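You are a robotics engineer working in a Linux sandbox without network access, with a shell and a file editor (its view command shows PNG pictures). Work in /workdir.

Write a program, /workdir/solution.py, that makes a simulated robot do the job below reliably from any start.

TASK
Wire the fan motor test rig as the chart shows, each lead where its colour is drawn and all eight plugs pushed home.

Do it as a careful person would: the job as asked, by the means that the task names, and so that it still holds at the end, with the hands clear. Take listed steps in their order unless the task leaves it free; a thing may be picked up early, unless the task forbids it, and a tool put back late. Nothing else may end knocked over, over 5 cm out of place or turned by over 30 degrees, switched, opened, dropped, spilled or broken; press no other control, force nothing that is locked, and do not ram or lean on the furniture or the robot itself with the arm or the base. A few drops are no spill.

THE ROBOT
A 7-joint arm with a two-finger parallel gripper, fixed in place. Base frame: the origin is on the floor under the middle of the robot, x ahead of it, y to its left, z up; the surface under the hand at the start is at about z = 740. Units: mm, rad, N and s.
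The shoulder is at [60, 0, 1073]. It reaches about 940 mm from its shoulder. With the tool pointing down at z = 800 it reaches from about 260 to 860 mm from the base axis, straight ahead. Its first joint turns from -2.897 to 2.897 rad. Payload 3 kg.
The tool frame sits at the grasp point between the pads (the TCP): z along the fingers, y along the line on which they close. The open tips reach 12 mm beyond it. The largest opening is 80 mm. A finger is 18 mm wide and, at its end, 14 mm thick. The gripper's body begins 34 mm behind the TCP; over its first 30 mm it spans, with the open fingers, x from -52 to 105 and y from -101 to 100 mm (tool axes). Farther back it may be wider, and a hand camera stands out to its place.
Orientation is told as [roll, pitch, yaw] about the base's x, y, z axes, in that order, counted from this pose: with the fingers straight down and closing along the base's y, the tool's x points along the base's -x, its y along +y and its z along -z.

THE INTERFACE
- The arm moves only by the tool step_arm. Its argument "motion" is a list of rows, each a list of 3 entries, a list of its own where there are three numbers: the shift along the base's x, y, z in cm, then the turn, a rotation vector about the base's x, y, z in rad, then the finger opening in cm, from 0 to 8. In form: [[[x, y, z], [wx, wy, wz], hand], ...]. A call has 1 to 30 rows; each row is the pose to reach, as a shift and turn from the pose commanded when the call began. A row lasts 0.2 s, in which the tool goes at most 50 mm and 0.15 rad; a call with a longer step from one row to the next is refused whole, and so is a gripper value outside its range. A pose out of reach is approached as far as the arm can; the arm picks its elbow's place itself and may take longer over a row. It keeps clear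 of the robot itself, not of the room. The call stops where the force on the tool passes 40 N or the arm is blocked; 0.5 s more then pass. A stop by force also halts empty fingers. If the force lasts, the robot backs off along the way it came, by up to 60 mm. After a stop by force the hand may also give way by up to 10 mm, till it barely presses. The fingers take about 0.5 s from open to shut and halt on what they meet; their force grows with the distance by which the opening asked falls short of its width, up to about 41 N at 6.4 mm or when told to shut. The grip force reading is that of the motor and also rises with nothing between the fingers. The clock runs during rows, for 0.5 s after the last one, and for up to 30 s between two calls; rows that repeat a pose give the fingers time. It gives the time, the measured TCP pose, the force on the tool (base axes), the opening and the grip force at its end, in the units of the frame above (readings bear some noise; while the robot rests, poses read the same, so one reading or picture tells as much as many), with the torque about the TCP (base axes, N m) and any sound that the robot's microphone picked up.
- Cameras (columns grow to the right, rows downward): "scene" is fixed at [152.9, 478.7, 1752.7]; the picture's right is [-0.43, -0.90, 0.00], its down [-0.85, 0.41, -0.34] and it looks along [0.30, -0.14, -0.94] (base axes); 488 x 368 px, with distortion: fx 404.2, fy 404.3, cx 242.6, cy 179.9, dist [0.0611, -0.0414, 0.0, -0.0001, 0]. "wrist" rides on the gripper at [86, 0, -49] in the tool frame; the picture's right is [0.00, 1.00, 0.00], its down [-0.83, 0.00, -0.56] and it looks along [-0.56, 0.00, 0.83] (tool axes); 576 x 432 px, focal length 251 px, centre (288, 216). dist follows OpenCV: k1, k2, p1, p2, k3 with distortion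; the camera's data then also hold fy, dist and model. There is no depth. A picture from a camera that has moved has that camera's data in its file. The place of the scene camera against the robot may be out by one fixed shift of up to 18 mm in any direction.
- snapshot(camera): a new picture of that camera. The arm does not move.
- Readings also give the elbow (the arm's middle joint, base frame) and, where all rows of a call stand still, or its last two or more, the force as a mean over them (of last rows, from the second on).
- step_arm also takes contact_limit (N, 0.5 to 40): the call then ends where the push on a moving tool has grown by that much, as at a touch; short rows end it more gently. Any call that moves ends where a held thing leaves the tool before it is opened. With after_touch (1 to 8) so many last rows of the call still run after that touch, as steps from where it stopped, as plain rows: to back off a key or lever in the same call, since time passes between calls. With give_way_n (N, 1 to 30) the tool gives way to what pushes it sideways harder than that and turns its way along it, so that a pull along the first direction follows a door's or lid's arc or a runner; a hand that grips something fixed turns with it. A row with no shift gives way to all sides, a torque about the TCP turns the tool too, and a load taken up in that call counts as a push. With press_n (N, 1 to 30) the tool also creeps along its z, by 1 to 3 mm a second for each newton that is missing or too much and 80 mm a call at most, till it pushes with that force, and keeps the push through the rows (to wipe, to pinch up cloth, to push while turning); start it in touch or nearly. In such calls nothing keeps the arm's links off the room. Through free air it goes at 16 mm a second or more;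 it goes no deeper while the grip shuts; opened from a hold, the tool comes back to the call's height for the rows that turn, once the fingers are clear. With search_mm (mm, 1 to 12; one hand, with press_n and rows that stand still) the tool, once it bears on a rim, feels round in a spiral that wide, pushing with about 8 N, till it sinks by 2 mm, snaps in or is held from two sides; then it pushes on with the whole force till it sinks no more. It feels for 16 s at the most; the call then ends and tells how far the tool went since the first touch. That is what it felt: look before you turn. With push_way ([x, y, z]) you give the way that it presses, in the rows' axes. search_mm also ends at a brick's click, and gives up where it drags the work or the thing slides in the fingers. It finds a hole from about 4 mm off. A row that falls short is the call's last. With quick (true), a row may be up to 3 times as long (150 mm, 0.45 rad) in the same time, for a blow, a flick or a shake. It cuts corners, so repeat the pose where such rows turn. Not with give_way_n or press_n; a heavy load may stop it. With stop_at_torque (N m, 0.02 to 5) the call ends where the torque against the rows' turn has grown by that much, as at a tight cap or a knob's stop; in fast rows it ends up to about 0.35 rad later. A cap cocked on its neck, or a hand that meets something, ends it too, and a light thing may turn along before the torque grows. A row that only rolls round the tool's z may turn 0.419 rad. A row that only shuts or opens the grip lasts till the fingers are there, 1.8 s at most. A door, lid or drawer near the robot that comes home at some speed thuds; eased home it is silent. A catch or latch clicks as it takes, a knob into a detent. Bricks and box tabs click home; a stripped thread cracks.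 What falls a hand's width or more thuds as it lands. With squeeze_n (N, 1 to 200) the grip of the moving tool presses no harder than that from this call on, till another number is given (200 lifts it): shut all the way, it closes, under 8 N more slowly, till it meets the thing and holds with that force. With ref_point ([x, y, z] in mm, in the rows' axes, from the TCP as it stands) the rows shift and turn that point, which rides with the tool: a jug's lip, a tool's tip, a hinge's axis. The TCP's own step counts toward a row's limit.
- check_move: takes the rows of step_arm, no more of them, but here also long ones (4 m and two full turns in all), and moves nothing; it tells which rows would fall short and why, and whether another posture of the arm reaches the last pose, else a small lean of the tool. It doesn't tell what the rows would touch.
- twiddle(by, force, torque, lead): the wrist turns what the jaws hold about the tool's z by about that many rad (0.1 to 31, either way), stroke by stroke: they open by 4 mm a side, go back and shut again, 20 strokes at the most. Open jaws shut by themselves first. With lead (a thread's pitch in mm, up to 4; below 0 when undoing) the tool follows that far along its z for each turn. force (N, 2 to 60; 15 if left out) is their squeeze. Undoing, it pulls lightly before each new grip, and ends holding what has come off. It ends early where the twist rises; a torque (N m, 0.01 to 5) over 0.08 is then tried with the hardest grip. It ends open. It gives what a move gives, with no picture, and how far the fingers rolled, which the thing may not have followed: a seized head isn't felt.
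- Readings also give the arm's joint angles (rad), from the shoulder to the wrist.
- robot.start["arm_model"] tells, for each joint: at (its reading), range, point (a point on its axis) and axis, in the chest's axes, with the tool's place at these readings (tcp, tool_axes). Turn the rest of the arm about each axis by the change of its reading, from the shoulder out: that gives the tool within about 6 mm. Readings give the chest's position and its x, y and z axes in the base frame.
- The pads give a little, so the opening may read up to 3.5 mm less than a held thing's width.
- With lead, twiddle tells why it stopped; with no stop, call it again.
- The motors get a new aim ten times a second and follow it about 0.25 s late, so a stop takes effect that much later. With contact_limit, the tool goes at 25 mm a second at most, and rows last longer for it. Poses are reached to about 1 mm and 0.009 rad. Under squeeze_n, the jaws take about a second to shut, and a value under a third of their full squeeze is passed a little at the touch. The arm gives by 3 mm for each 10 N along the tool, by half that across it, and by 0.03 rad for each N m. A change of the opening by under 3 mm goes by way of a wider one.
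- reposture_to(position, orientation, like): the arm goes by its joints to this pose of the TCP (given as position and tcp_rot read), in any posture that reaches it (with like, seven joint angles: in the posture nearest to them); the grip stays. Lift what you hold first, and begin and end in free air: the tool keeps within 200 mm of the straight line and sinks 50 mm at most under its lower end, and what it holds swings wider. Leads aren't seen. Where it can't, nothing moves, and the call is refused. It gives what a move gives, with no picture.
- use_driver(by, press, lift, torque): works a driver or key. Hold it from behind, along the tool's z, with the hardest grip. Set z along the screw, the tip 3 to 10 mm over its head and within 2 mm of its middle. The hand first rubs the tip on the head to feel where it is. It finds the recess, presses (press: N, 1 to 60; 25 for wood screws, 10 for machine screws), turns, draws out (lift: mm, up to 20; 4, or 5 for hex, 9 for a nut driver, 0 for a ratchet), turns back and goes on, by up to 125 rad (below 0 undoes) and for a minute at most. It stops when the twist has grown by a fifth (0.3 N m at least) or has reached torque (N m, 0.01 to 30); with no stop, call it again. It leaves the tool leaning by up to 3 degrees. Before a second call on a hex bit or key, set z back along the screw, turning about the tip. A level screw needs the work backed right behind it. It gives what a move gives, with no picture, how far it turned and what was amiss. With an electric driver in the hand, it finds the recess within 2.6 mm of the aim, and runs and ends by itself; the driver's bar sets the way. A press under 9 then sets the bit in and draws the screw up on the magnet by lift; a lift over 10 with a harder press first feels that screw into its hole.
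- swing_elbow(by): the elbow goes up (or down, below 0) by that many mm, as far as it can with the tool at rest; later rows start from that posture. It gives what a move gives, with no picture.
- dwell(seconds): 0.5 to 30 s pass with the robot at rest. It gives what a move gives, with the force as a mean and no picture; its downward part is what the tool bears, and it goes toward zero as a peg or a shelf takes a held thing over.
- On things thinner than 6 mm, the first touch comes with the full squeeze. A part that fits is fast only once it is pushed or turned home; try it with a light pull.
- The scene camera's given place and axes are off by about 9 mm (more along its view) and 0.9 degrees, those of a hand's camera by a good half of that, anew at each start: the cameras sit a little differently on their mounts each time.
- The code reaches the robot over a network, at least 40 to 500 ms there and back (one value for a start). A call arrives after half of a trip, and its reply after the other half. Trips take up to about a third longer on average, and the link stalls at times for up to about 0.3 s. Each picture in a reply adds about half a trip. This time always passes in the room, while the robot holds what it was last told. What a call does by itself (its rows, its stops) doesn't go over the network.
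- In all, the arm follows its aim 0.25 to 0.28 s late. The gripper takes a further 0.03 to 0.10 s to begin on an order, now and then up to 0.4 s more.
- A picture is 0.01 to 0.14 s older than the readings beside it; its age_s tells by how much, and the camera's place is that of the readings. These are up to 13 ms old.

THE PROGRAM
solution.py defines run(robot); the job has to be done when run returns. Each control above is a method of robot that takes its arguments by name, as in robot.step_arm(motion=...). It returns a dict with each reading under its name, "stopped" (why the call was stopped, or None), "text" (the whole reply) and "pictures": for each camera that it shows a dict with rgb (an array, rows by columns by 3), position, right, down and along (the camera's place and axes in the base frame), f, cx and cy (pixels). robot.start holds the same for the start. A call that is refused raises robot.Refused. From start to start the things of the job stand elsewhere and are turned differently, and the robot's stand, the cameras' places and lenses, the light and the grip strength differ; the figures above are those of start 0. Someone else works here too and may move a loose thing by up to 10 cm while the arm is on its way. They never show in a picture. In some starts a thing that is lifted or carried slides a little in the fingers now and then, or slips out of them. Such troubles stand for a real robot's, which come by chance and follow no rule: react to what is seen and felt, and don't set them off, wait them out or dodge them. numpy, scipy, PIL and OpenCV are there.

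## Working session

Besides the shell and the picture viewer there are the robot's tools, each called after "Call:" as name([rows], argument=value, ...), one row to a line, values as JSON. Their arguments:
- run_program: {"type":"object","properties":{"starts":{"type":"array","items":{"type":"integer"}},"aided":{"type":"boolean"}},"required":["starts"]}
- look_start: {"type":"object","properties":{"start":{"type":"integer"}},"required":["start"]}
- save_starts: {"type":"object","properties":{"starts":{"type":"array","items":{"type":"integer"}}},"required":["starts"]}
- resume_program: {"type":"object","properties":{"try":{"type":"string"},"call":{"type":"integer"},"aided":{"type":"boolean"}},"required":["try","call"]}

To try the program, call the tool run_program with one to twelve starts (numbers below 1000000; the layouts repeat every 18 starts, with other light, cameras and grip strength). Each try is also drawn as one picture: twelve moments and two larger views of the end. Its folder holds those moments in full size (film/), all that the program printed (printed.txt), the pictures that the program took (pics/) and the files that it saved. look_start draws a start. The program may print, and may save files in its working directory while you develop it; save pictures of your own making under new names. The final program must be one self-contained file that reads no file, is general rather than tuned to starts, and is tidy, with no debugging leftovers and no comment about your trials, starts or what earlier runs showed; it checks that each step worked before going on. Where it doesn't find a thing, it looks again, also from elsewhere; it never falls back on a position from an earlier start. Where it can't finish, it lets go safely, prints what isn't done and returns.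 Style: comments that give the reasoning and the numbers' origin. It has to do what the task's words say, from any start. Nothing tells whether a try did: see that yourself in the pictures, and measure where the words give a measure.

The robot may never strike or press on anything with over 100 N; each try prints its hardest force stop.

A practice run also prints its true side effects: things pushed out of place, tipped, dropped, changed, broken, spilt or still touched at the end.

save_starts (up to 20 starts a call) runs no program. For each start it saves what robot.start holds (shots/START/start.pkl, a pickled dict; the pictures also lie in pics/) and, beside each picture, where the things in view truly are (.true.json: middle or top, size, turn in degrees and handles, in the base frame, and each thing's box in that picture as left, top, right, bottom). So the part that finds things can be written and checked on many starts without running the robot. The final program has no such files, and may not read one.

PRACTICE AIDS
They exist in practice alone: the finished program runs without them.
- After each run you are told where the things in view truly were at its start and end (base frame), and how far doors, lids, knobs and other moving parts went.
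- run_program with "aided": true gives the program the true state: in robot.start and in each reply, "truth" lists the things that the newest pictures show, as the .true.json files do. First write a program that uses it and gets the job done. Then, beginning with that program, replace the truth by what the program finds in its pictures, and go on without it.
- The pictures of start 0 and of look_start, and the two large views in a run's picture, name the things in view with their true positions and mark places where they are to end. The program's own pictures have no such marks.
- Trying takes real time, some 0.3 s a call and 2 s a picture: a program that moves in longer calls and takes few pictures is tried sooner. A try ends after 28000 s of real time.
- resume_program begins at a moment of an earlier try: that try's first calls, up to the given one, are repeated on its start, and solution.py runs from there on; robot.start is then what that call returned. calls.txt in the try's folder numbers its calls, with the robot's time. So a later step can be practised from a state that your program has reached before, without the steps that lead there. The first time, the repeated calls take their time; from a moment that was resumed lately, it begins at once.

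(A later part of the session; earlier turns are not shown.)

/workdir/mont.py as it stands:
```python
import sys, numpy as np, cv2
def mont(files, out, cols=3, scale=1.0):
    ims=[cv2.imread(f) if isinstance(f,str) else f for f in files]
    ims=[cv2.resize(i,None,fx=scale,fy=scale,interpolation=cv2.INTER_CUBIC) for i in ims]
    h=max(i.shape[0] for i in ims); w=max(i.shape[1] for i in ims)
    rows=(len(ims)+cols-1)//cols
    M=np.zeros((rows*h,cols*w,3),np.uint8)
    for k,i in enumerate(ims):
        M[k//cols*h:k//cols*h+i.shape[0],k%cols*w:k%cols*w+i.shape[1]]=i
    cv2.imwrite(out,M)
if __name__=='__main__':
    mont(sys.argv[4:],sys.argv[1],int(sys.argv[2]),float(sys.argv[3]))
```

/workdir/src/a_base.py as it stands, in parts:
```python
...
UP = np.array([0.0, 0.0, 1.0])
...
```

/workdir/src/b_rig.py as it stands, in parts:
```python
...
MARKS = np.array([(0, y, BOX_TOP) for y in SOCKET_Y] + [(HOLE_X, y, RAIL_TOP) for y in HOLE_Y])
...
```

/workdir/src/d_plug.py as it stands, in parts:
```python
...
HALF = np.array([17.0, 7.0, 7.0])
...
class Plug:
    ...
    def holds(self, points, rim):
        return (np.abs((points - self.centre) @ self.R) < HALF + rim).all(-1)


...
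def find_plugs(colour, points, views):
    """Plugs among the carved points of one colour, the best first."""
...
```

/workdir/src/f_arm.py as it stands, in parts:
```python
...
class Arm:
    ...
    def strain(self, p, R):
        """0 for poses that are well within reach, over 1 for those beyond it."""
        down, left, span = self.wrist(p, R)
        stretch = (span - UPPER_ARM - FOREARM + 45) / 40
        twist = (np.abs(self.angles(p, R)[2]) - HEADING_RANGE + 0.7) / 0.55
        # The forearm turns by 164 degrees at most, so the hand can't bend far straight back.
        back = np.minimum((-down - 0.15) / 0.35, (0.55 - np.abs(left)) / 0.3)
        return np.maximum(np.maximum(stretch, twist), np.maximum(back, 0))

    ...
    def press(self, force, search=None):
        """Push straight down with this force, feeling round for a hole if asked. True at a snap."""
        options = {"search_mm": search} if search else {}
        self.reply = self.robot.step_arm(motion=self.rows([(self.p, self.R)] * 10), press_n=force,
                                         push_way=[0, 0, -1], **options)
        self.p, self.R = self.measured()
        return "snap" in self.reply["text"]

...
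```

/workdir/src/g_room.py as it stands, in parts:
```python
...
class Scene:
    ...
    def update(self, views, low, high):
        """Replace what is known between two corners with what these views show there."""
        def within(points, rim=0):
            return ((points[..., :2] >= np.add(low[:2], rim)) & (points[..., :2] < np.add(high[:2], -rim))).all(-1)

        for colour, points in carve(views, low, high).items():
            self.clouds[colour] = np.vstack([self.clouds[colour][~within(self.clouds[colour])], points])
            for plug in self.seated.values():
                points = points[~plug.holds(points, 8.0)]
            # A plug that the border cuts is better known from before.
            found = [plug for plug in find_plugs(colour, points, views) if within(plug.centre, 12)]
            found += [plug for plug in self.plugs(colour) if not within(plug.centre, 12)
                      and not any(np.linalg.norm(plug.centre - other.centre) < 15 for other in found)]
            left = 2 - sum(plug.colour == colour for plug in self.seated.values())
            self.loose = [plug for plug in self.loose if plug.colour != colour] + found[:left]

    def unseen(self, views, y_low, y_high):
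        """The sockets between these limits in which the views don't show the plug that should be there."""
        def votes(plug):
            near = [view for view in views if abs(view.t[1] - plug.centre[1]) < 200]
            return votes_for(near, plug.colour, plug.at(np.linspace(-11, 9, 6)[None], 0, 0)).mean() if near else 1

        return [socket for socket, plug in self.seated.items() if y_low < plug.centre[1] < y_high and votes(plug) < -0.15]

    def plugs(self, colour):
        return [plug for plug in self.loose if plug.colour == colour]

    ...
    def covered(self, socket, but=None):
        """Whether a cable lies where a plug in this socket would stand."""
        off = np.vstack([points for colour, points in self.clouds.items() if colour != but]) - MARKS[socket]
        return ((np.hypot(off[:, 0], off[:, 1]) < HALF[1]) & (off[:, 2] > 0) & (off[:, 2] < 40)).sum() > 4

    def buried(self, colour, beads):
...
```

```bash
cd /workdir; cat src/d_plug.py; cat lh.py; ls; nproc; free -g
```

```text
# A plug, measured in close pictures: a square body with the pin at one end. Its frame
# has the origin in the body's middle, x towards the pin and y towards the side
# where the cable leaves.
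HALF = np.array([17.0, 7.0, 7.0])
EDGE_RADIUS = 1.5
PIN_LENGTH, PIN_RADIUS = 18.0, 2.0
SLEEVE_X, SLEEVE_LENGTH = 6.0, 9.0         # the cable's stiff sleeve


class Plug:
    def __init__(self, colour, centre, R, quality=1.0):
        self.colour, self.centre, self.R = colour, np.asarray(centre, float), R
        self.quality = quality             # the share of its outline that the pictures bear out
        self.sure = 0.0                    # how clearly they tell the pin's end from the tail

    def at(self, *local):
        return self.centre + np.stack(np.broadcast_arrays(*local), -1) @ self.R.T

    @property
    def known(self):
        return self.quality > 0.45

    @property
    def axis(self):
        return self.R[:, 0]

    @property
    def tip(self):
        return self.at(HALF[0] + PIN_LENGTH, 0, 0)

    @property
    def outlet(self):
        """Where the cable leaves, and which way."""
        return self.at(SLEEVE_X, HALF[1], 0), self.R[:, 1]

    def in_hole(self):
        """Whether the pin is in a socket or in a hole of the rail."""
        off = MARKS - self.tip
        return self.axis[2] < -0.9 and ((np.hypot(off[:, 0], off[:, 1]) < 5) & (off[:, 2] > 5)).any()

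    def sunk(self):
        """How deep the body or the pin would be in a fixed thing, were this pose right."""
        spine = self.at(np.linspace(-12, 12, 4), 0, 0)
        body = (ground(spine) - spine[:, 2]).max() + 5
        pin = self.at(HALF[0] + 0.7 * PIN_LENGTH, 0, 0)
        return max(body, 0 if self.in_hole() else ground(pin) - pin[2])

    def holds(self, points, rim):
        return (np.abs((points - self.centre) @ self.R) < HALF + rim).all(-1)


def sample(image, pixels, border=0):
    """Values of an image at pixels (any shape, then column and row)."""
    flat = pixels.reshape(-1, pixels.shape[-2], 2).astype("f4")
    out = cv2.remap(image, flat, None, cv2.INTER_LINEAR, borderValue=(border,) * 4)
    return out.reshape(pixels.shape[:-1] + image.shape[2:])


def body_edges():
    """Points on the twelve edges of the body, with the normals of the two faces at each."""
    rows, eye, core = [], np.eye(3), HALF - EDGE_RADIUS
    for along, count in enumerate((8, 3, 3)):
        i, j = (along + 1) % 3, (along + 2) % 3
        for a, b in ((1, 1), (1, -1), (-1, 1), (-1, -1)):
            rows += [(core * (a * eye[i] + b * eye[j] + s * eye[along]), a * eye[i], b * eye[j])
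                     for s in (np.arange(count) + 0.5) / count * 2 - 1]
    return np.array(rows).transpose(1, 0, 2)


EDGES = body_edges()
CORNERS = np.array(list(product((-1, 1), repeat=3))) * (HALF - EDGE_RADIUS)


def outline(plug, eye):
    """Points on the body's outline as seen from the eye, and their outward directions."""
    points, one, two = plug.at(*EDGES[0].T), EDGES[1] @ plug.R.T, EDGES[2] @ plug.R.T
    rays = points - eye
    rim = (rays * one).sum(1) * (rays * two).sum(1) < 0
    out = unit(np.cross(np.cross(one, two), rays))
    out *= np.sign((out * (one + two)).sum(1))[:, None]
    return (points + EDGE_RADIUS * out)[rim], out[rim]


def in_sight(view, points):
    pixels = view.project(points)
    inside = ((pixels > 4) & (pixels < np.array(view.size) - 5)).all(-1) & (view.depth(points) > 20)
    cols, rows = np.where(inside[..., None], pixels, 0).astype(int).T
    return inside & ~view.hand[rows, cols].T & (view.floor[rows, cols].T < points[..., 2] + 1)


def find_steps(view, tint, points, out, reach):
    """Along each outward line, where the tint falls off (mm), and how plainly (0..1)."""
    along = np.arange(-reach - 1.5, reach + 1.6, 0.25)
    line = sample(tint, view.project(points[:, None] + along[:, None] * out[:, None]))
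    fall = -ndimage.gaussian_filter1d(line, 2.0, axis=1, order=1)
    drop = line[:, :-12] - line[:, 12:]
    best = np.argmax(fall[:, 6:-6] * np.maximum(drop, 0) * np.exp(-0.5 * (along[6:-6] / reach) ** 2), 1) + 6
    k = np.arange(len(points))
    a, b, c = fall[k, best - 1], fall[k, best], fall[k, best + 1]
    shift = np.clip(0.5 * (a - c) / np.minimum(a - 2 * b + c, -1e-6), -1, 1)
    return along[best] + 0.25 * shift, ramp(drop[k, best - 6], 0.1, 0.4)


def fit_plug(plug, views, belief=np.zeros((6, 6))):
    """Move the plug until its outline lies on the colour's edges in all views.

    belief is the inverse covariance of the first pose (shift, then 10 times the turn)."""
    tints = [np.ascontiguousarray(view.tint[..., COLOURS.index(plug.colour)]) for view in views]
    first = plug
    for reach in (5.0, 4.0, 4.0, 3.0, 3.0, 2.0, 2.0, 2.0):
        rows = []
        for view, tint in zip(views, tints):
            points, out = outline(plug, view.t)
            seen = in_sight(view, points)
            if seen.sum() > 3:
                points, out = points[seen], out[seen]
                miss, plain = find_steps(view, tint, points, out, reach)
                # Blur makes the tint spread by about a third of a pixel.
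                pixel = view.depth(plug.centre) / view.K[0, 0]
                rows.append(np.column_stack([out, np.cross(points - plug.centre, out) / 10, miss - 0.3 * pixel,
                                             plain, np.full(len(out), 1 / (0.5 + pixel))]))
        if len(rows) < (1 if belief.any() else 2):
            return Plug(plug.colour, plug.centre, plug.R, 0.0)
        rows = np.concatenate(rows)
        J, (miss, plain, sharp) = rows[:, :6], rows[:, 6:].T
        back, step = np.r_[first.centre - plug.centre, 10 * turn_of(first.R @ plug.R.T)], np.zeros(6)
        # No corner can be below the table.
        corners = plug.at(*CORNERS.T)
        lift, depth = np.c_[np.tile(UP, (8, 1)), np.cross(corners - plug.centre, UP) / 10], EDGE_RADIUS - corners[:, 2]
        for _ in range(3):
            weight = 4 * plain * sharp ** 2 / (1 + ((miss - J @ step) / (0.3 * reach)) ** 2)
            push = 15.0 * (depth > lift @ step)
            step = np.linalg.solve(J.T * weight @ J + lift.T * push @ lift + belief + 0.3 * np.eye(6),
                                   J.T @ (weight * miss) + lift.T @ (push * depth) + belief @ back)
        plug = Plug(plug.colour, plug.centre + step[:3], turn(step[3:] / 10) @ plug.R)
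    plug.quality = np.average(plain * np.exp(-0.5 * ((miss - J @ step) * sharp / 0.6) ** 2), weights=sharp)
    return plug


def votes_for(views, colour, points):
    """The mean vote at each point, over the views that see it."""
    seen = np.array([in_sight(view, points) for view in views])
    votes = np.array([sample(view.votes, view.project(points))[..., COLOURS.index(colour)] for view in views])
    return (votes * seen).sum(0) / np.maximum(seen.sum(0), 1)


def pin_shows(plug, views):
    """How much brighter or darker than the ground beside it the pin's place looks."""
    contrast = []
    spine = plug.at(HALF[0] + np.arange(5.0, PIN_LENGTH - 1), 0, 0)
    for view in views:
        across = np.cross(plug.axis, unit(plug.centre - view.t))
        if in_sight(view, spine).all() and np.linalg.norm(across) > 0.6:
            grid = spine[:, None] + np.array([-4.5, -1.2, 0, 1.2, 4.5])[:, None] * unit(across)
            light = np.log(sample(view.rgb, view.project(grid)).mean(-1) + 8.0)
            beyond = light[:, 1:4] - np.clip(light[:, 1:4], *np.sort(light[:, [0, 4]], 1).T[..., None])
            tinted = sample(view.tint, view.project(spine))[:, :3].max(1) > 0.3
            contrast.append(np.median(np.abs(beyond).max(1) * ~tinted))
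    return np.mean(contrast) if contrast else 0.0


def orient(plug, views):
    """Tell the pin's end and the cable's side, which the bare body doesn't show."""
    scores = []
    for flip in (0, np.pi):
        R = plug.R @ turn([0, flip, 0])
        trial = Plug(plug.colour, plug.centre, R)
        # A pin that is seen speaks for this end; one in the air or in the table, against.
        pin = 3 * min(pin_shows(trial, views), 0.3) - 1.5 * ramp(R[2, 0], 0.4, 0.8) - 2 * (trial.sunk() > 2)
        for quarter in range(4):
            trial = Plug(plug.colour, plug.centre, R @ turn([quarter * np.pi / 2, 0, 0]), plug.quality)
            # The sleeve is there, and the same place nearer the tail is bare.
            sleeve, bare = votes_for(views, plug.colour, trial.at(
                np.array([[SLEEVE_X], [-SLEEVE_X]]), HALF[1] + np.arange(4.0, SLEEVE_LENGTH + 4), 0)).mean(1)
            scores.append((sleeve - 0.5 * bare + pin, flip, trial))
    score, flip, best = max(scores, key=lambda s: s[0])
    best.sure = score - max(s[0] for s in scores if s[1] != flip)
    return best


def settled(plug):
    """A plug that is within the fit's error of resting on the ground lies flat on it."""
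    floor = ground(plug.centre)
    if plug.centre[2] - floor < HALF[2] + 1.3 and abs(plug.axis[2]) < 0.25:
        side = plug.R[:, 1 + np.argmax(np.abs(plug.R[2, 1:]))]
        side = side * np.sign(side[2])
        plug.R = turn(unit(np.cross(side, UP)) * np.arccos(min(side[2], 1))) @ plug.R
        plug.centre[2] = floor + HALF[2]
    return plug


def spread_directions(count):
    """Directions spread evenly over the upper half of a sphere."""
    z, angle = (np.arange(count) + 0.5) / count, np.arange(count) * np.pi * (3 - np.sqrt(5))
    return np.column_stack([np.sqrt(1 - z * z) * np.cos(angle), np.sqrt(1 - z * z) * np.sin(angle), z])


def frame_along(axis):
    side = unit(np.cross(UP if abs(axis[2]) < 0.9 else [1, 0, 0], axis))
    return np.column_stack([axis, side, np.cross(axis, side)])


def find_plugs(colour, points, views):
    """Plugs among the carved points of one colour, the best first."""
    if len(points) < 100:
        return []
    low = points.min(0) - 16 * CELL
    cells = np.round((points - low) / CELL).astype(int)
    grid = np.zeros(cells.max(0) + 17, "f4")
    grid[tuple(cells.T)] = 1
    grid = ndimage.uniform_filter(grid, 5)          # about the cube that fits into a body
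    thick = grid[tuple(cells.T)]
    frames = [frame_along(axis) for axis in spread_directions(120)]
    spines = np.array([R[:, 0] for R in frames])[:, None] * np.linspace(-13, 13, 7)[:, None]
    seeds = points[(thick > 0.5) & (cells % 2 == 0).all(1)]
    if not len(seeds):
        return []
    filled = grid[tuple(np.round((seeds[:, None, None] + spines - low) / CELL).astype(int).T)].mean(0).T
    # The carved hull is too full above a plug, so of two equal places the lower wins.
    filled -= 0.002 * seeds[:, 2:]
    plugs = []
    for _ in range(10):
        seed, way = np.unravel_index(np.argmax(filled), filled.shape)
        if filled[seed, way] < 0.4:
            break
        close = sorted(views, key=lambda view: np.linalg.norm(view.t - seeds[seed]))
        close = [view for view in close if in_sight(view, seeds[[seed]])[0]][:7]
        starts = [Plug(colour, seeds[seed], frames[way] @ turn([roll, 0, 0])) for roll in (0, np.pi / 4)]
        if seeds[seed, 2] < 2 * HALF[2] + 2 and frames[way][2, 0] < 0.7:
            starts.append(Plug(colour, [*seeds[seed, :2], HALF[2]], frame_along(unit(frames[way][:, 0] * [1, 1, 0]))))
        plug = max((fit_plug(start, close) for start in starts), key=lambda p: p.quality)
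        plugs.append((plug, close))
        alike = np.abs(spines[:, -1] @ frames[way][:, 0]) > 13 * np.cos(0.6)
        filled[np.ix_(np.linalg.norm(seeds - seeds[seed], axis=1) < 9, alike)] = 0
        if plug.quality > 0.5:
            filled[plug.holds(seeds, 4.0)] = 0
    kept = []
    for plug, close in sorted(plugs, key=lambda p: -p[0].quality):
        spine = plug.at(np.linspace(-13, 13, 7), 0, 0)
        if plug.quality > 0.2 and not any(other.holds(spine, 2.0).any() for other in kept):
            plug = orient(plug, close)
            solid = votes_for(close, colour, plug.at(np.linspace(-13, 13, 7)[None], 0, 0)).mean()
            if plug.sunk() < 2 and solid > 0.3:
                kept.append(settled(plug))
    return kept[:2]
import sys,subprocess,re
# very compact lg
T=subprocess.run(['python','lg.py']+sys.argv[1:],capture_output=True,text=True).stdout
for l in T.split('\n'):
    l=re.sub(r' err\[[^]]*\] dt-?\d+','',l); l=re.sub(r'held T w [^;]*;','',l); l=re.sub(r'P1 z[^;]*;','',l)
    l=re.sub(r'X\[-?[01],-?[01],-?[01]\];','',l); l=re.sub(r' pz\S+ spot\[[^]]*\]','',l); l=re.sub(r'(\d)\.\d(?=[ \]])',r'\1',l) if 0 else l
    l=re.sub(r'set_down \[(-?\d+)\S* (-?\d+)\S* (\d+)\S*\] w \S+',r'dn[\1 \2 \3]',l); l=re.sub(r' end\[[^]]*\]','',l)
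    l=l.replace('connect','C').replace('lay_out','L').replace('fetch','F').replace(' OK |','').replace(' FAIL |','!').replace('yellow','yel').replace('hang','g')
    l=re.sub(r' F-?\d+ ',' ',l); l=re.sub(r'unwind \[[^;]*;','unw;',l); l=re.sub(r'check: [^;]*;','chk;',l); l=re.sub(r'\s+',' ',l).replace(' ;',';')
    if l.strip(): print(l[:210])
ba0.py
build.sh
cache
dev.py
ev.py
exp1.py
exp2.py
exp_flip.py
fails.py
h.npy
kin.py
lg.py
lh.py
lib0.py
m1.py
m2.py
mkcache.py
mont.py
pics
runs
short.py
shots
solution.py
src
src_old013
src_old014
src_old018
start0
t10.py
t11.py
t12.py
t13.py
t14.py
t15.py
t16.py
t17.py
t18.py
t19.py
t2.py
t20.py
t21.py
t22.py
t23.py
t24.py
t25.py
t26.py
t27.py
t28.py
t29.py
t3.py
t30.py
t31.py
t32.py
t33.py
t34.py
t35.py
t36.py
t4.py
t5.py
t6.py
t7.py
t8.py
t9.py
t_cal.py
t_rig.py
t_view.py
v
2
               total        used        free      shared  buff/cache   available
Mem:               3           0           3           0           0           3
Swap:              0           0           0
```

```bash
cd /workdir; python lh.py 018 3 9 | cut -c1-170
```

```text
3 37 C red c1.8 at[-126 338 7] h31 t21 a-68 q0.7 s2.0 sock1; w13.2; seat h162 c1.3; P15 z83.3 snap [0 0 -6]; IN
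3 87 C yel c2.0 at[-59 -12 44] h41 t28 a45 q0.5 s1.1 sock4; w13.3; seat h30 c1.9; P15 z82.3 snap [-1 -4 -18]; IN
3 136 F black c4.4 at[-79 -164 26] h64 t0 g89(hid16); w2.4; dn[-190 -69 30]
3 181 C blue c2.8 at[-62 -367 8] h-79 t10 a-76 q0.7 s1.2 sock5; w13.1; seat h-174 c1.6; P15 z88.7 [2 3 -12]; P28 z83.3 snap; IN
3 229 L black c3.9 at[-167 30 7] h64 t0 a90 q0.5 s2.2; w13.2; laid T [-164 70] h-59
3 279 L black c4.2 at[-174 85 7] h-18 t0 a90 q0.5 s2.1; w13.3; laid T [-161 95] h-30
3 327 F blue c5.1 at[-87 -339 4] h-80 t0 g45(hid0); w2.6; dn[-155 -239 30]
3 364 F red c3.5 at[-92 133 51] h-3 t0 g81(hid0); w2.3; dn[-207 247 30]
3 405 F yel c5.3 at[-97 36 37] h128 t0 g106(hid0); w2.3; dn[-198 -193 30]
3 447 L yel c4.3 at[-155 -230 7] h25 t0 a90 q0.7 s1.7; w13.3; laid T [-175 -271] h120
3 487 L yel c4.6 at[-176 -277 7] h46 t0 a90 q0.7 s1.4; w13.6; laid T [-177 -208] h120
3 527 C yel c2.4 at[-163 -218 7] h-76 t13 a-76 q0.6 s1.4 sock0; w12.8; seat h132 c1.5; P15 z83.5 snap [0 0 -6]; IN
3 584 F red c4.8 at[-153 13 5] h-36 t0 g130(hid0); w2.3; dn[-182 115 30]
3 624 C red c3.8 at[-176 210 8] h-30 t17 a-76 q0.7 s1.8 sock2; w13.1; seat h-168 c2.9; P15 z83.3 snap [0 -1 -6]; IN
3 671 F blue c5.5 at[-160 -124 47] h137 t0 g82(hid0); w2.2; dn[-124 -296 30]
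3 708 L black c4.8 at[-171 101 7] h171 t9 a-100 q0.5 s2.2; w13.0; laid T [-166 133] h120
3 754 L black c4.7 at[-173 144 7] h-15 t0 a90 q0.5 s1.9; w13.0; laid T [-160 174] h-30
3 802 L black c5.7 at[-170 181 7] h-4 t0 a90 q0.5 s1.9; w13.2; laid T [-163 216] h-30
3 850 F blue c5.3 at[-88 -150 29] h20 t0 g77(hid0); w1.9; dn[-191 -222 30]
3 887 F blue c5.8 at[-147 -176 49] h68 t0 g40(hid0); w1.9; dn[-181 -225 30]
3 925! C blue c2.4 at[-179 -190 9] h-60 t34 a55 q0.6 s1.4 sock6; X[0,0,2]; w0.0
3 980! C blue c3.2 at[-204 -343 7] h-112 t13 a-76 q0.6 s1.1 sock6; w0.0
3 1014! C blue c2.6 at[-167 -245 11] h-17 t23 a55 q0.6 s0.8 sock6; w0.3
3 1048 F black c6.9 at[-212 196 11] h24 t0 g120(hid68); w2.4; dn[-195 40 30] X[0,0,1]
3 1095 F black c8.5 at[-183 43 22] h17 t24 g289(hid15); w2.4; dn[-170 20 30]
3 1136 L black c7.9 at[-147 31 12] h28 t15 a90 q0.5 s1.8; w13.1; laid T [-165 -71] h-59
3 1184 L blue c8.6 at[-158 -262 7] h-6 t0 a90 q0.6 s1.6; w12.9; laid T [-168 -330] h-75
3 1222 L blue c7.3 at[-172 -317 7] h-41 t0 a90 q0.6 s1.7; w13.6; laid T [-173 -270] h-105
3 1262 C blue c3.5 at[-172 -263 7] h109 t13 a-76 q0.6 s1.8 sock6; w12.8; seat h-173 c2.4; P15 z84.3 snap [0 0 -6]; IN
3 1311 L black c9.1 at[-158 -58 7] h-40 t0 a90 q0.4 s1.9; w13.4; laid T [-163 -27] h-45
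3 1361 L black c8.7 at[-160 -18 7] h-28 t0 a90 q0.4 s2.0; w13.2; laid T [-160 -30] h-45
3 1409 C black c3.6 at[-196 207 7] h129 t21 a-68 q0.5 s2.1 sock3; w12.9; seat h-167 c2.7; P15 z86.5 snap [0 0 -16]; IN
9 37 C blue c-0.6 at[-64 -261 39] h139 t15 a15 q0.6 s2.6 sock6; w13.3; seat h24 c0.7; P15 z81.6 snap [0 -2 -17]; IN
9 85 C yel c0.8 at[-60 162 36] h163 t12 a0 q0.7 s2.7 sock0; w13.3; seat h36 c0.8; P15 z84.9 snap [0 -3 -18]; IN
9 138 F black c4.1 at[-90 -160 29] h16 t0 g83(hid15); w2.6; dn[-192 -135 30]
9 183 C black c2.1 at[-145 -112 14] h67 t20 a55 q0.6 s0.6 sock3; w13.4; seat h36 c1.4; P15 z85.4 [0 0 -12]; P28 z80.6 snap; IN
9 238 F red c3.3 at[-55 379 30] h50 t0 g68(hid0); w2.6; dn[-215 269 30]
9 271 C red c1.8 at[-166 245 7] h32 t13 a-76 q0.6 s1.9 sock2; w13.0; seat h174 c1.7; P15 z79.8 snap [0 0 -6]; IN
9 320 F black c4.6 at[-112 89 29] h-8 t0 g109(hid15); w2.5; dn[-199 -96 30]
9 365! F yel c4.5 at[-148 55 17] h111 t0 g137(hid0); w2.7; X[-1,6,-4]; dn[-139 32 222]
9 408! F yel c4.2 at[-123 36 59] h2 t0 g68(hid0); w3.1; X[-1,-1,3]; dn[-177 48 62] X[-1,0,2]
9 451! F red c3.3 at[-31 204 87] h68 t0 g68(hid0); w0.0
9 486 F blue c5.3 at[4 -32 60] h-42 t0 g92(hid0); w2.8; dn[-121 -99 30]
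9 524 C black c1.8 at[-178 -329 15] h36 t22 a45 q0.5 s0.7 sock7; w17.9; seat h17 c0.8; P15 z88.4 [0 -4 -15]; P28 z85.1 snap; IN
9 580! L blue c3.5 at[-141 191 18] h44 t14 a-160 q0.5 s1.5; w15.3; carry_to FAILED 2023; dn[-144 190 49] laid F! [-144 190] h44
9 626 L yel c4.5 at[-163 45 7] h-2 t0 a90 q0.6 s1.9; w13.3; laid T [-163 76] h-30
9 672 F red c4.9 at[-64 184 34] h76 t0 g122(hid0); w3.1; dn[-176 211 30]
9 712 C red c2.3 at[-165 302 7] h53 t13 a-76 q0.7 s1.6 sock1; w13.3; seat h174 c1.4; P15 z79.6 snap [0 0 -6]; IN
9 759 L yel c5.1 at[-181 76 7] h183 t9 a-100 q0.6 s1.8; w13.3; laid T [-167 15] h119
9 805! L blue c4.9 at[-140 198 17] h22 t21 a160 q0.5 s0.9; w15.1; carry_to FAILED 2162; dn[-139 196 98] laid F! [-140 197] h22
9 851 L yel c5.9 at[-176 34 7] h150 t9 a-100 q0.6 s1.6; w13.3; laid T [-161 91] h135
9 898 L blue c5.6 at[-140 202 18] h93 t16 a160 q0.5 s0.1; w13.4; X[-1,0,3]; laid T [-168 -12] h89
9 946 L yel c6.5 at[-182 87 7] h28 t0 a90 q0.7 s1.8; w13.4; laid T [-160 134] h-30
9 992 L blue c5.1 at[-182 -36 18] h-33 t25 a160 q0.5 s1.7; w13.4; laid T [-171 -98] h-59
9 1034 L blue c5.6 at[-168 -116 18] h-11 t26 a160 q0.6 s1.9; w13.6; laid T [-169 -81] h-45
9 1076 L blue c6.5 at[-168 -92 18] h-22 t18 a-160 q0.5 s1.5; w13.3; X[0,1,2]; laid T [-169 2] h74
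9 1118 L yel c6.3 at[-175 139 7] h0 t0 a90 q0.6 s1.7; w13.0; laid T [-158 173] h-30
9 1164 L yel c7.0 at[-173 178 7] h-1 t0 a90 q0.6 s2.1; w13.5; laid T [-163 113] h-45
9 1210 L blue c6.8 at[-191 -9 18] h20 t20 a160 q0.6 s1.6; w13.7; laid T [-171 -58] h-59
9 1252 L blue c7.1 at[-171 -63 17] h0 t21 a160 q0.5 s2.2; w13.8; laid T [-171 -178] h-59
9 1294 L blue c7.4 at[-150 -197 17] h44 t20 a-160 q0.5 s1.2; w13.5; laid T [-168 1] h74
9 1336 L yel c8.3 at[-180 118 7] h-14 t0 a90 q0.6 s1.8; w13.3; laid T [-158 297] h-14
9 1382 C yel c3.2 at[-173 298 9] h-2 t33 a55 q0.7 s1.8 sock4; w13.2; seat h30 c2.4; P15 z84.6 snap [0 0 -6]; IN
9 1435 L blue c8.8 at[-185 -4 18] h3 t19 a-160 q0.5 s1.5; w13.6; laid T [-169 -78] h60
```

```bash
cd /workdir; cat t31.py | head -40; cat t32.py; cat dev.py; ls runs | tail -10; ls runs/018_start9 | head -5
```

```text
# t31.py RUN_S n "x,y,z" [k] [r]: crops around a point from the k last pictures before call n that see it best
from dev import *
def crops(run,n,pt,k=4,r=45,back=40,px=240):
    R=Replay(run); out=[]
    for m in R.last(n,back):
        v=R.raw(m).place(R.mount,R.rig); q=v.project(pt); d=v.depth(pt)
        if d>20 and (q>20).all() and (q<np.array(v.size)-20).all():
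            if hand_mask(v,R.width[m])[int(q[1]),int(q[0])]: continue
            out.append((d,m,v,q))
    out=sorted(sorted(out,key=lambda x:x[0]-.0*x[1])[:k],key=lambda x:x[1]); ims=[]
    for d,m,v,q in out:
        up=unit(v.project(pt+10*UP)-q); s=r*v.K[0,0]/d/(px/2); rt=np.array([-up[1],up[0]])
        M=np.column_stack([rt*s,-up*s,q-(rt*s-up*s)*px/2])
        im=cv2.warpAffine(v.rgb[...,::-1],M,(px,px),flags=cv2.INTER_CUBIC|cv2.WARP_INVERSE_MAP)
        im=np.clip(255*(im/255.)**.7,0,255).astype('u1')
        cv2.putText(im,str(m),(3,15),0,.5,(0,255,0),1); ims.append(im)
    return np.hstack(ims+[np.zeros((px,px,3),'u1')]*(k-len(ims)))
if __name__=='__main__':
    rows=[]
    for a in sys.argv[1:]:
        run,n,pt,*rest=a.split(':'); rows.append(crops(run,int(n),np.array(eval(pt),float),5,*map(int,rest)))
    cv2.imwrite('v/a.png',np.vstack(rows))
from dev import *
class F: start=dict(tcp_rot=[0,0,0],position=[200,400,1000])
for l in (0,3,9,10,15,1,16):
    d=pickle.load(open(f'cache/{l}.pkl','rb')); arm=Arm(F); arm.use(Rig(*d['rig'])); sc=Scene()
    print('layout',l,arm.shoulder.round(),end=' ')
    for a in (-76,-68,-60,45,55):
        o=[]
        for k in range(8):
            sc.seated={j:Plug('red',SOCKETS[j]+17*UP,yawed(np.pi/2)@PIN_DOWN) for j in range(8) if j!=k}
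            pl=Planner(arm,sc,{},[],Counter()); hold=make_hold(np.array([0,0,1.]),np.radians(a),-12,8 if a<0 else 5)
            o.append(min(9,len(pl.seats(hold,k,pl.firm,0))))
        print(a,''.join(map(str,o)),end='  ')
    print()
import glob,pickle,json,time,sys,os
for _f in sorted(glob.glob('/workdir/src/[a-y]_*.py')): exec(compile(open(_f).read(),_f,'exec'))
from mont import mont
np.set_printoptions(precision=2,suppress=True,linewidth=200)
def load(l):
    d=pickle.load(open(f'/workdir/cache/{l}.pkl','rb')); rig=Rig(*d['rig'])
    V=[View(p).place(d['mount'],rig) for p in d['pics']]
    for v,t in zip(V,d['tags']): v.tag=t
    return V,rig,d
BGR=dict(red=(40,40,255),yellow=(0,210,230),blue=(255,110,30),black=(0,0,0))
def plan_img(cloud,s=1.0):
    im=np.full((int(460*s),int(950*s),3),235,'u1')
    f=lambda p:np.stack([(475-p[...,1])*s,(155-p[...,0])*s],-1)
    for n,b in SOLIDS.items():
        a=f(np.array(b).T).astype(int); cv2.rectangle(im,tuple(a[0]),tuple(a[1]),(150,190,150),1)
    for y in SOCKET_Y: cv2.circle(im,tuple(f(np.array([0,y])).astype(int)),3,(150,190,150),1)
    A=[(p,c) for c,P in cloud.items() for p in P]; A.sort(key=lambda x:x[0][2])
    for p,c in A:
        q=f(p).astype(int); k=min(p[2]/130,.7); col=tuple(float(x) for x in np.array(BGR[c])*(1-k)+k*np.array((255,255,255) if c!='black' else (255,0,255)))
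        cv2.rectangle(im,tuple(q-int(s*.9)),tuple(q+int(s*.9)),col,-1)
    return im,f
class Replay:
    def __init__(s,d):
        s.d=d if '/' in d else glob.glob(f'/workdir/runs/{d.split("_")[0]}_start{d.split("_")[1]}')[0]
        s.L=pickle.load(open(s.d+'/log.pkl','rb'))
        F=sorted((f for f in glob.glob(s.d+'/pics/*_wrist.png') if '/000_' not in f),key=lambda f:int(os.path.basename(f).split('_')[0]))
        P=[x for x in s.L if x[0]=='pic']; s.files={x[1]:f for x,f in zip(P,F)}; s.width={x[1]:x[2] for x in P}
        s.states={x[1]:x[2] for x in s.L if x[0]=='state'}; st=s.states[max(s.states)]
        s.rig,s.mount=Rig(*st['rig']),st['mount']; s.updates={x[1]:x[2:] for x in s.L if x[0]=='update'}
    def raw(s,n):
        j=json.load(open(s.files[n][:-3]+'json')); j['rgb']=cv2.imread(s.files[n])[...,::-1]; return View(j)
    def view(s,n): return read_colours(s.raw(n).place(s.mount,s.rig),s.width[n])
    def last(s,n,k): return [m for m in s.files if m<=n][-k:]
    def group(s,n):
        n=max(m for m in s.updates if m<=n); k,low,high,T=s.updates[n]; return [s.view(m) for m in s.last(n,k)],low,high
    def scene(s,n):
        st=s.states[max(m for m in s.states if m<=n)]; sc=Scene(); sc.clouds={c:P.astype(float) for c,P in st['clouds'].items()}
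        def mk(p): q=Plug(*p[:4]); q.sure=p[4]; return q
        sc.loose=[mk(p) for p in st['loose']]; sc.seated={k:mk(p) for k,p in st['seated'].items()}
        class F: start=dict(tcp_rot=[0,0,0],position=[200,400,1000])
        arm=Arm(F); arm.use(s.rig)
        return Planner(arm,sc,st['wiring'],st['failures'],Counter(st.get('detours',{})))
    def bgr(s,n): return cv2.imread(s.files[n])
def draw_plug(im,v,p,col=(0,255,0),k=1):
    for q in v.project(outline(p,v.t)[0]): cv2.circle(im,tuple(((q+.5)*k).astype(int)),1,col,-1)
    for a,b in ((p.at(17,0,0),p.tip),(p.at(6,7,0),p.at(6,16,0))): cv2.line(im,*[tuple(((v.project(x)+.5)*k).astype(int)) for x in (a,b)],col,1)
017_start3
017_start5
018_start0
018_start10
018_start13
018_start2
018_start3
018_start5
018_start7
018_start9
calls.txt
film
film.png
log.pkl
log.txt
```

```bash
cd /workdir; python t31.py 018_9:992:-182,-36,18:70 018_9:1076:-168,-92,18:70 018_9:1252:-171,-63,17:70
```

```text
(no output)
```

View /workdir/v/a.png

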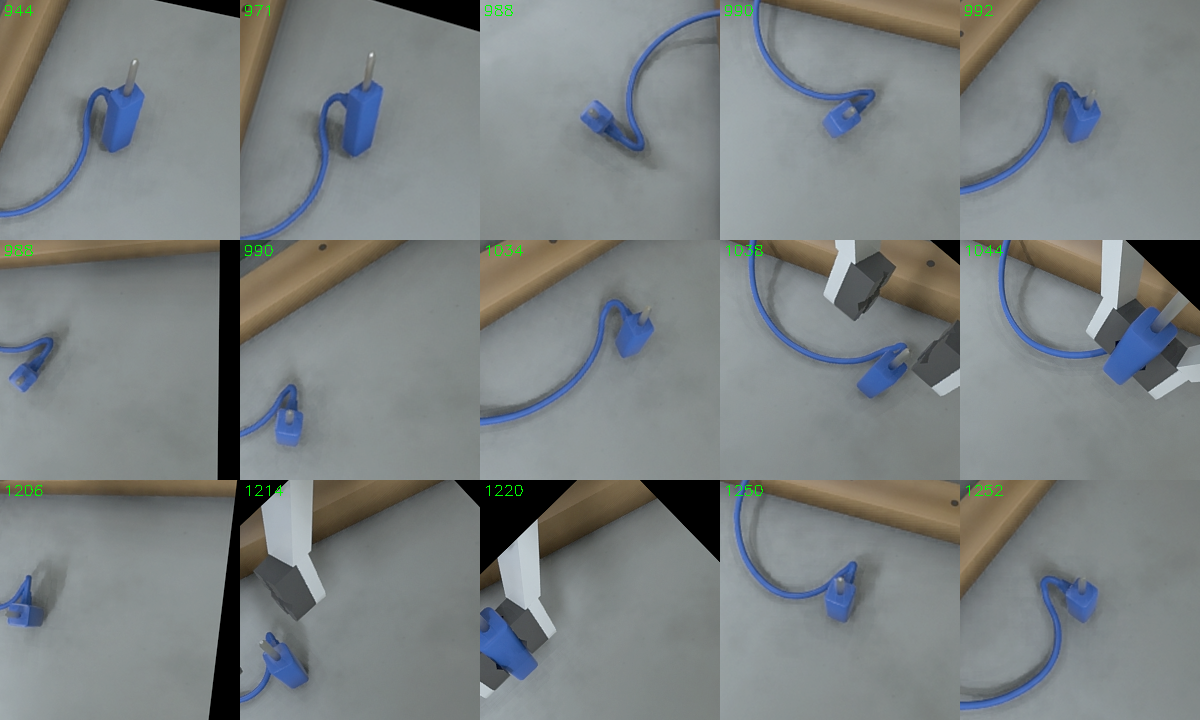

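```bash
cd /workdir; python lh.py 018 5 | cut -c1-190; grep -n "BOX_Y\|RAIL_Y" src/b_rig.py | head -3; python t31.py 018_5:37:-4,-155,10:70:37 018_5:311:-4,-155,10:70:100 018_5:1300:-4,-155,10:70:200
```

```text
5 37! C yel c1.4 at[-30 -10 37] h94 t9 a0 q0.7 s2.9 sock0; w16.8; X[-1,1,1]
5 78 C yel c3.2 at[-19 312 7] h-30 t21 a-68 q0.6 s1.7 sock0; w13.0; seat h132 c1.3; X[0,-2,0]; P15 z82.9 snap [-1 0 -6]; IN
5 132 C red c3.0 at[-57 416 7] h158 t13 a-76 q0.7 s1.5 sock1; w12.9; seat h174 c0.8; P15 z81.8 snap [-1 0 -6]; IN
5 178 C red c2.3 at[-95 380 7] h197 t13 a-76 q0.6 s1.6 sock2; w13.3; seat h174 c2.4; P15 z89.3 [-2 -1 -11]; P28 z83.4 snap; IN
5 227 F blue c3.9 at[-79 -209 42] h162 t0 g54(hid0); w2.7; dn[-194 -192 30]
5 262 C blue c1.1 at[-178 -227 11] h14 t15 a-60 q0.6 s0.9 sock6; w13.4; seat h-167 c1.0; X[-2,-2,1]; P15 z84.3 [0 -1 -13]; P28 z80.3 snap; IN
5 311! F blue c3.9 at[-75 -187 46] h0 t0 g111(hid0); w2.8; stop: CONTACT pop F [5.0,2.0,-3.8] w 2.8; dn[-150 -81 194]
5 377 L black c4.7 at[-60 -361 7] h30 t0 a90 q0.4 s1.1; w12.9; laid T [-164 -210] h-59
5 421 L black c4.5 at[-192 -191 10] h2 t9 a90 q0.5 s1.4; w13.0; laid T [-163 -212] h-59
5 465! F blue c5.9 at[-80 -95 34] h132 t0 g106(hid0); w2.7; X[5,0,-3]; dn[-78 -97 53]
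5 501 F yel c4.7 at[24 12 58] h-82 t0 g59(hid0); X[1,0,2]; w2.3; dn[-144 58 30]
5 547 C yel c0.9 at[-171 34 23] h-11 t18 a45 q0.7 s2.0 sock4; w13.3; seat h29 c1.3; P15 z79.0 snap [-2 1 -18]; IN
5 600! F blue c5.2 at[-112 -63 29] h142 t0 g157(hid0); w2.0; X[5,0,-2]; dn[-109 -64 64] X[3,0,1]
5 636 F blue c4.8 at[-166 -51 21] h86 t0 g58(hid0); w2.0; dn[-204 52 30]
5 675 C blue c2.7 at[-158 -60 7] h72 t13 a-76 q0.6 s1.7 sock5; w13.0; seat h-174 c2.3; P15 z90.5 [-4 -1 -12]; P28 z85.2 snap; IN
5 728! F blue c4.3 at[-68 -145 30] h20 t0 g74(hid0); w2.1; X[12,4,-5]; dn[-67 -148 39]
5 762! F blue c4.7 at[-92 -153 28] h-10 t0 g107(hid0); w2.0; X[2,2,-1]; dn[-92 -151 49]
5 799 F black c5.6 at[-201 -226 12] h70 t0 g33(hid0); w1.6; dn[-180 -195 30]
5 837 L black c5.3 at[-193 -158 12] h26 t22 a90 q0.5 s1.4; w13.4; laid T [-177 -153] h135
5 879 F black c5.6 at[-110 -388 32] h-81 t0 g76(hid0); w2.4; dn[-222 -329 30]
5 921 C black c1.3 at[-237 58 7] h-7 t34 a55 q0.6 s1.4 sock7; w13.0; seat h12 c1.0; P15 z84.1 snap [-2 -1 -5]; IN
5 971! C black c2.4 at[-209 -237 7] h40 t21 a-68 q0.4 s2.1 sock3; w12.9; seat h167 c3.3; P15 z100.9 [-2 6 0]; insert F!; laid T [-186 -21] h0
5 1026 L black c5.4 at[-169 -26 9] h16 t11 a-100 q0.4 s1.4; w13.3; laid T [-177 -18] h-15
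5 1068! F black c5.6 at[-124 -40 28] h-42 t0 g129(hid75); w2.7; dn[-159 -205 46] X[0,0,0]
5 1107 L black c6.6 at[-173 -127 14] h-83 t25 a90 q0.5 s2.0; w13.2; laid T [-164 -30] h-59
5 1149! C black c5.0 at[-170 -29 9] h119 t15 a-68 q0.5 s0.8 sock3; w13.3; seat h167 c1.5; P15 z104.7 [-6 2 -1]; P15 z101.4 [4 -5 -3]; P15 z89.8 [-1 -4 -10]; P28 z85.2; insert F!; laid T [-16
5 1215 C black c1.3 at[-199 1 28] h-27 t33 a0 q0.6 s1.1 sock3; w13.4; seat h-53 c0.2; P15 z81.7 snap [2 1 -18]; IN
5 1262! F blue c5.9 at[-96 -147 28] h161 t0 g105(hid0); w2.5; X[3,1,-2]; dn[-92 -148 51]
5 1298! F blue c7.4 at[-76 -155 38] h-146 t24 g114(hid15); w2.6; X[7,3,-3]; dn[-72 -156 43]
5 1334! F blue c7.9 at[-56 -150 36] h177 t0 g59(hid0); w2.3; X[5,3,-2]; dn[-54 -149 46] X[0,0,2]
6:BOX_Y = {"switch": (181.0, 283.0), "supply": (5.0, 155.0), "motor": (-131.0, -21.0),
8:RAIL_X, RAIL_Y = (-103.0, -67.0), (-310.0, 310.0)
35:    parts = [(BOX_TOP, BOX_X, BOX_Y["supply"], 30), (BOX_TOP, BOX_X, BOX_Y["motor"], 30),
```

View /workdir/v/a.png

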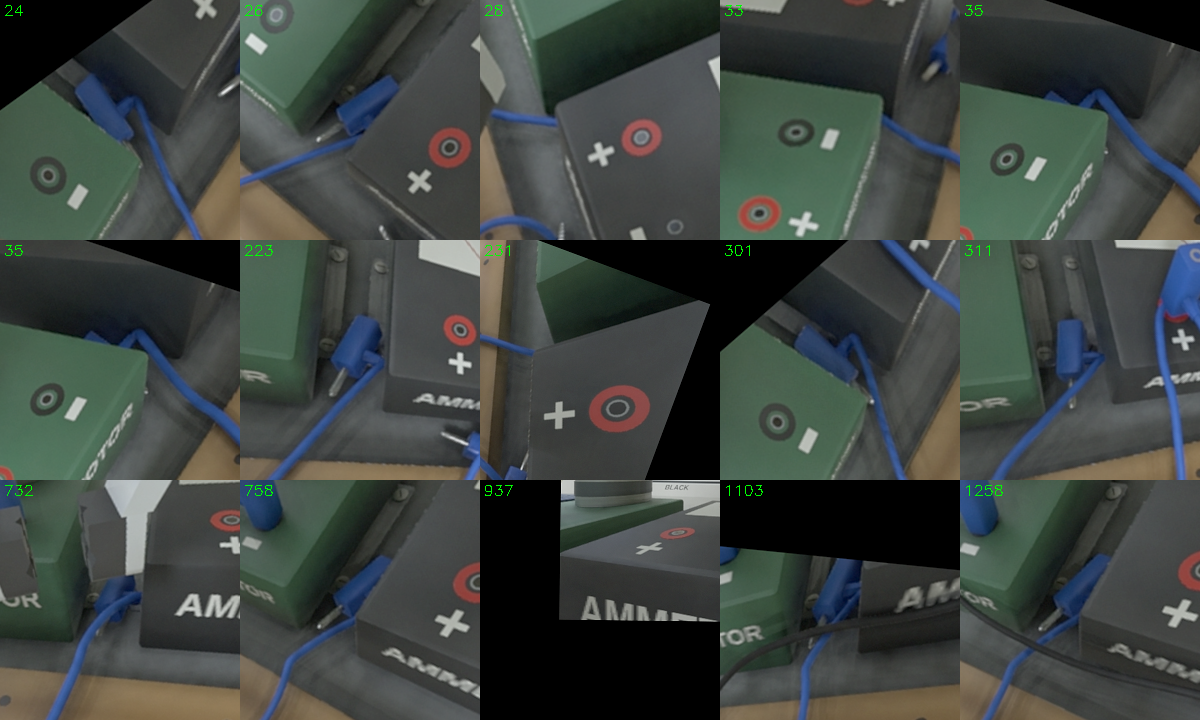

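```bash
cd /workdir
python - <<'P'
import re
def sub(f,a,b,n=1):
    s=open(f).read(); assert s.count(a)>=1,(f,a); assert n==0 or s.count(a)==n,(f,a,s.count(a)); open(f,'w').write(s.replace(a,b))
# ---- arm
f='src/f_arm.py'
sub(f,"(0.55 - np.abs(left)) / 0.3)","(0.45 - np.abs(left)) / 0.36)")
sub(f,'''    @property
    def width(self):
        return self.reply["grip_width"]
''','''    @property
    def width(self):
        return self.reply["grip_width"]

    @property
    def force(self):
        return np.array(self.reply["force"]) @ self.rig.R
''')
# ---- plug
f='src/d_plug.py'
sub(f,'''tell the pin's end from the tail
''','''tell the pin's end from the tail
        self.proud = False                 # whether a finger found it in a socket, but not home
''')
# ---- scene
f='src/g_room.py'
sub(f,'''            for plug in self.seated.values():
                points = points[~plug.holds(points, 8.0)]
            # A plug that the border cuts is better known from before.
            found = [plug for plug in find_plugs(colour, points, views) if within(plug.centre, 12)]
''','''            found = [plug for plug in self.plugs(colour) if plug.proud]
            for plug in [*self.seated.values(), *found]:
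                points = points[~plug.holds(points, 8.0)]
            # A plug that the border cuts is better known from before.
            found += [plug for plug in find_plugs(colour, points, views) if within(plug.centre, 12)]
''')
sub(f,"votes(plug) < -0.15]","votes(plug) < -0.25]")
sub(f,'''        """Whether a cable lies where a plug in this socket would stand."""
        off = np.vstack([points for colour, points in self.clouds.items() if colour != but]) - MARKS[socket]
        return ((np.hypot(off[:, 0], off[:, 1]) < HALF[1]) & (off[:, 2] > 0) & (off[:, 2] < 40)).sum() > 4
''','''        """Whether a cable lies where a plug in this socket would come down on it."""
        off = np.vstack([points for colour, points in self.clouds.items() if colour != but]) - MARKS[socket]
        return ((np.hypot(off[:, 0], off[:, 1]) < HALF[1] + 2) & (off[:, 2] > 0) & (off[:, 2] < 25)).sum() > 4

    def taken(self, socket, but=None):
        """Whether a plug that isn't home stands in this socket or lies on it."""
        return any(plug.holds(MARKS[socket] + 10 * UP, 7.0) for plug in self.loose if plug is not but)
''')
P
sed -n 1,30p src/b_rig.py
```

```text
# The rig in its own frame: origin on the table below the middle of the row of
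# sockets, x towards the chart, y to the left. All sizes were triangulated from
# hand camera pictures of the rig.
BOX_TOP, RAIL_TOP = 52.0, 22.0
BOX_X = (-32.0, 107.0)
BOX_Y = {"switch": (181.0, 283.0), "supply": (5.0, 155.0), "motor": (-131.0, -21.0),
         "meter": (-283.0, -169.0)}
RAIL_X, RAIL_Y = (-103.0, -67.0), (-310.0, 310.0)
SOCKET_Y = (255.0, 209.0, 103.0, 57.0, -53.0, -99.0, -203.0, -249.0)
SOCKET_NAMES = ("switch OUT", "switch IN", "supply +", "supply -", "motor +", "motor -", "ammeter +", "ammeter -")
HOLE_X, HOLE_Y = -85.0, (276.0, 204.0, 116.0, 44.0, -44.0, -116.0, -204.0, -276.0)


class Rig:
    def __init__(self, x, y, z, heading):
        self.pose = np.array([x, y, z, heading], float)
        self.R, self.t = yawed(heading), self.pose[:3]

    def to_base(self, points):
        return np.asarray(points, float) @ self.R.T + self.t


def rig_colours(rgb):
    """How much each pixel looks like the blue box, the green box and the rail."""
    r, g, b = np.log(cv2.GaussianBlur(rgb.astype("f4"), (0, 0), 0.7) + 8).transpose(2, 0, 1)
    blue = np.clip((np.minimum(b - r, 2 * (b - g)) - 0.35) / 0.2, 0, 1)
    green = np.clip((np.minimum(g - r, 2 * (g - b)) - 0.15) / 0.15, 0, 1)
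    wood = np.clip((np.minimum(2 * (r - g), r - b) - 0.25) / 0.2, 0, 1) * (g - b > 0.12)
    return [c.astype("f4") for c in (blue, green, wood)]
```

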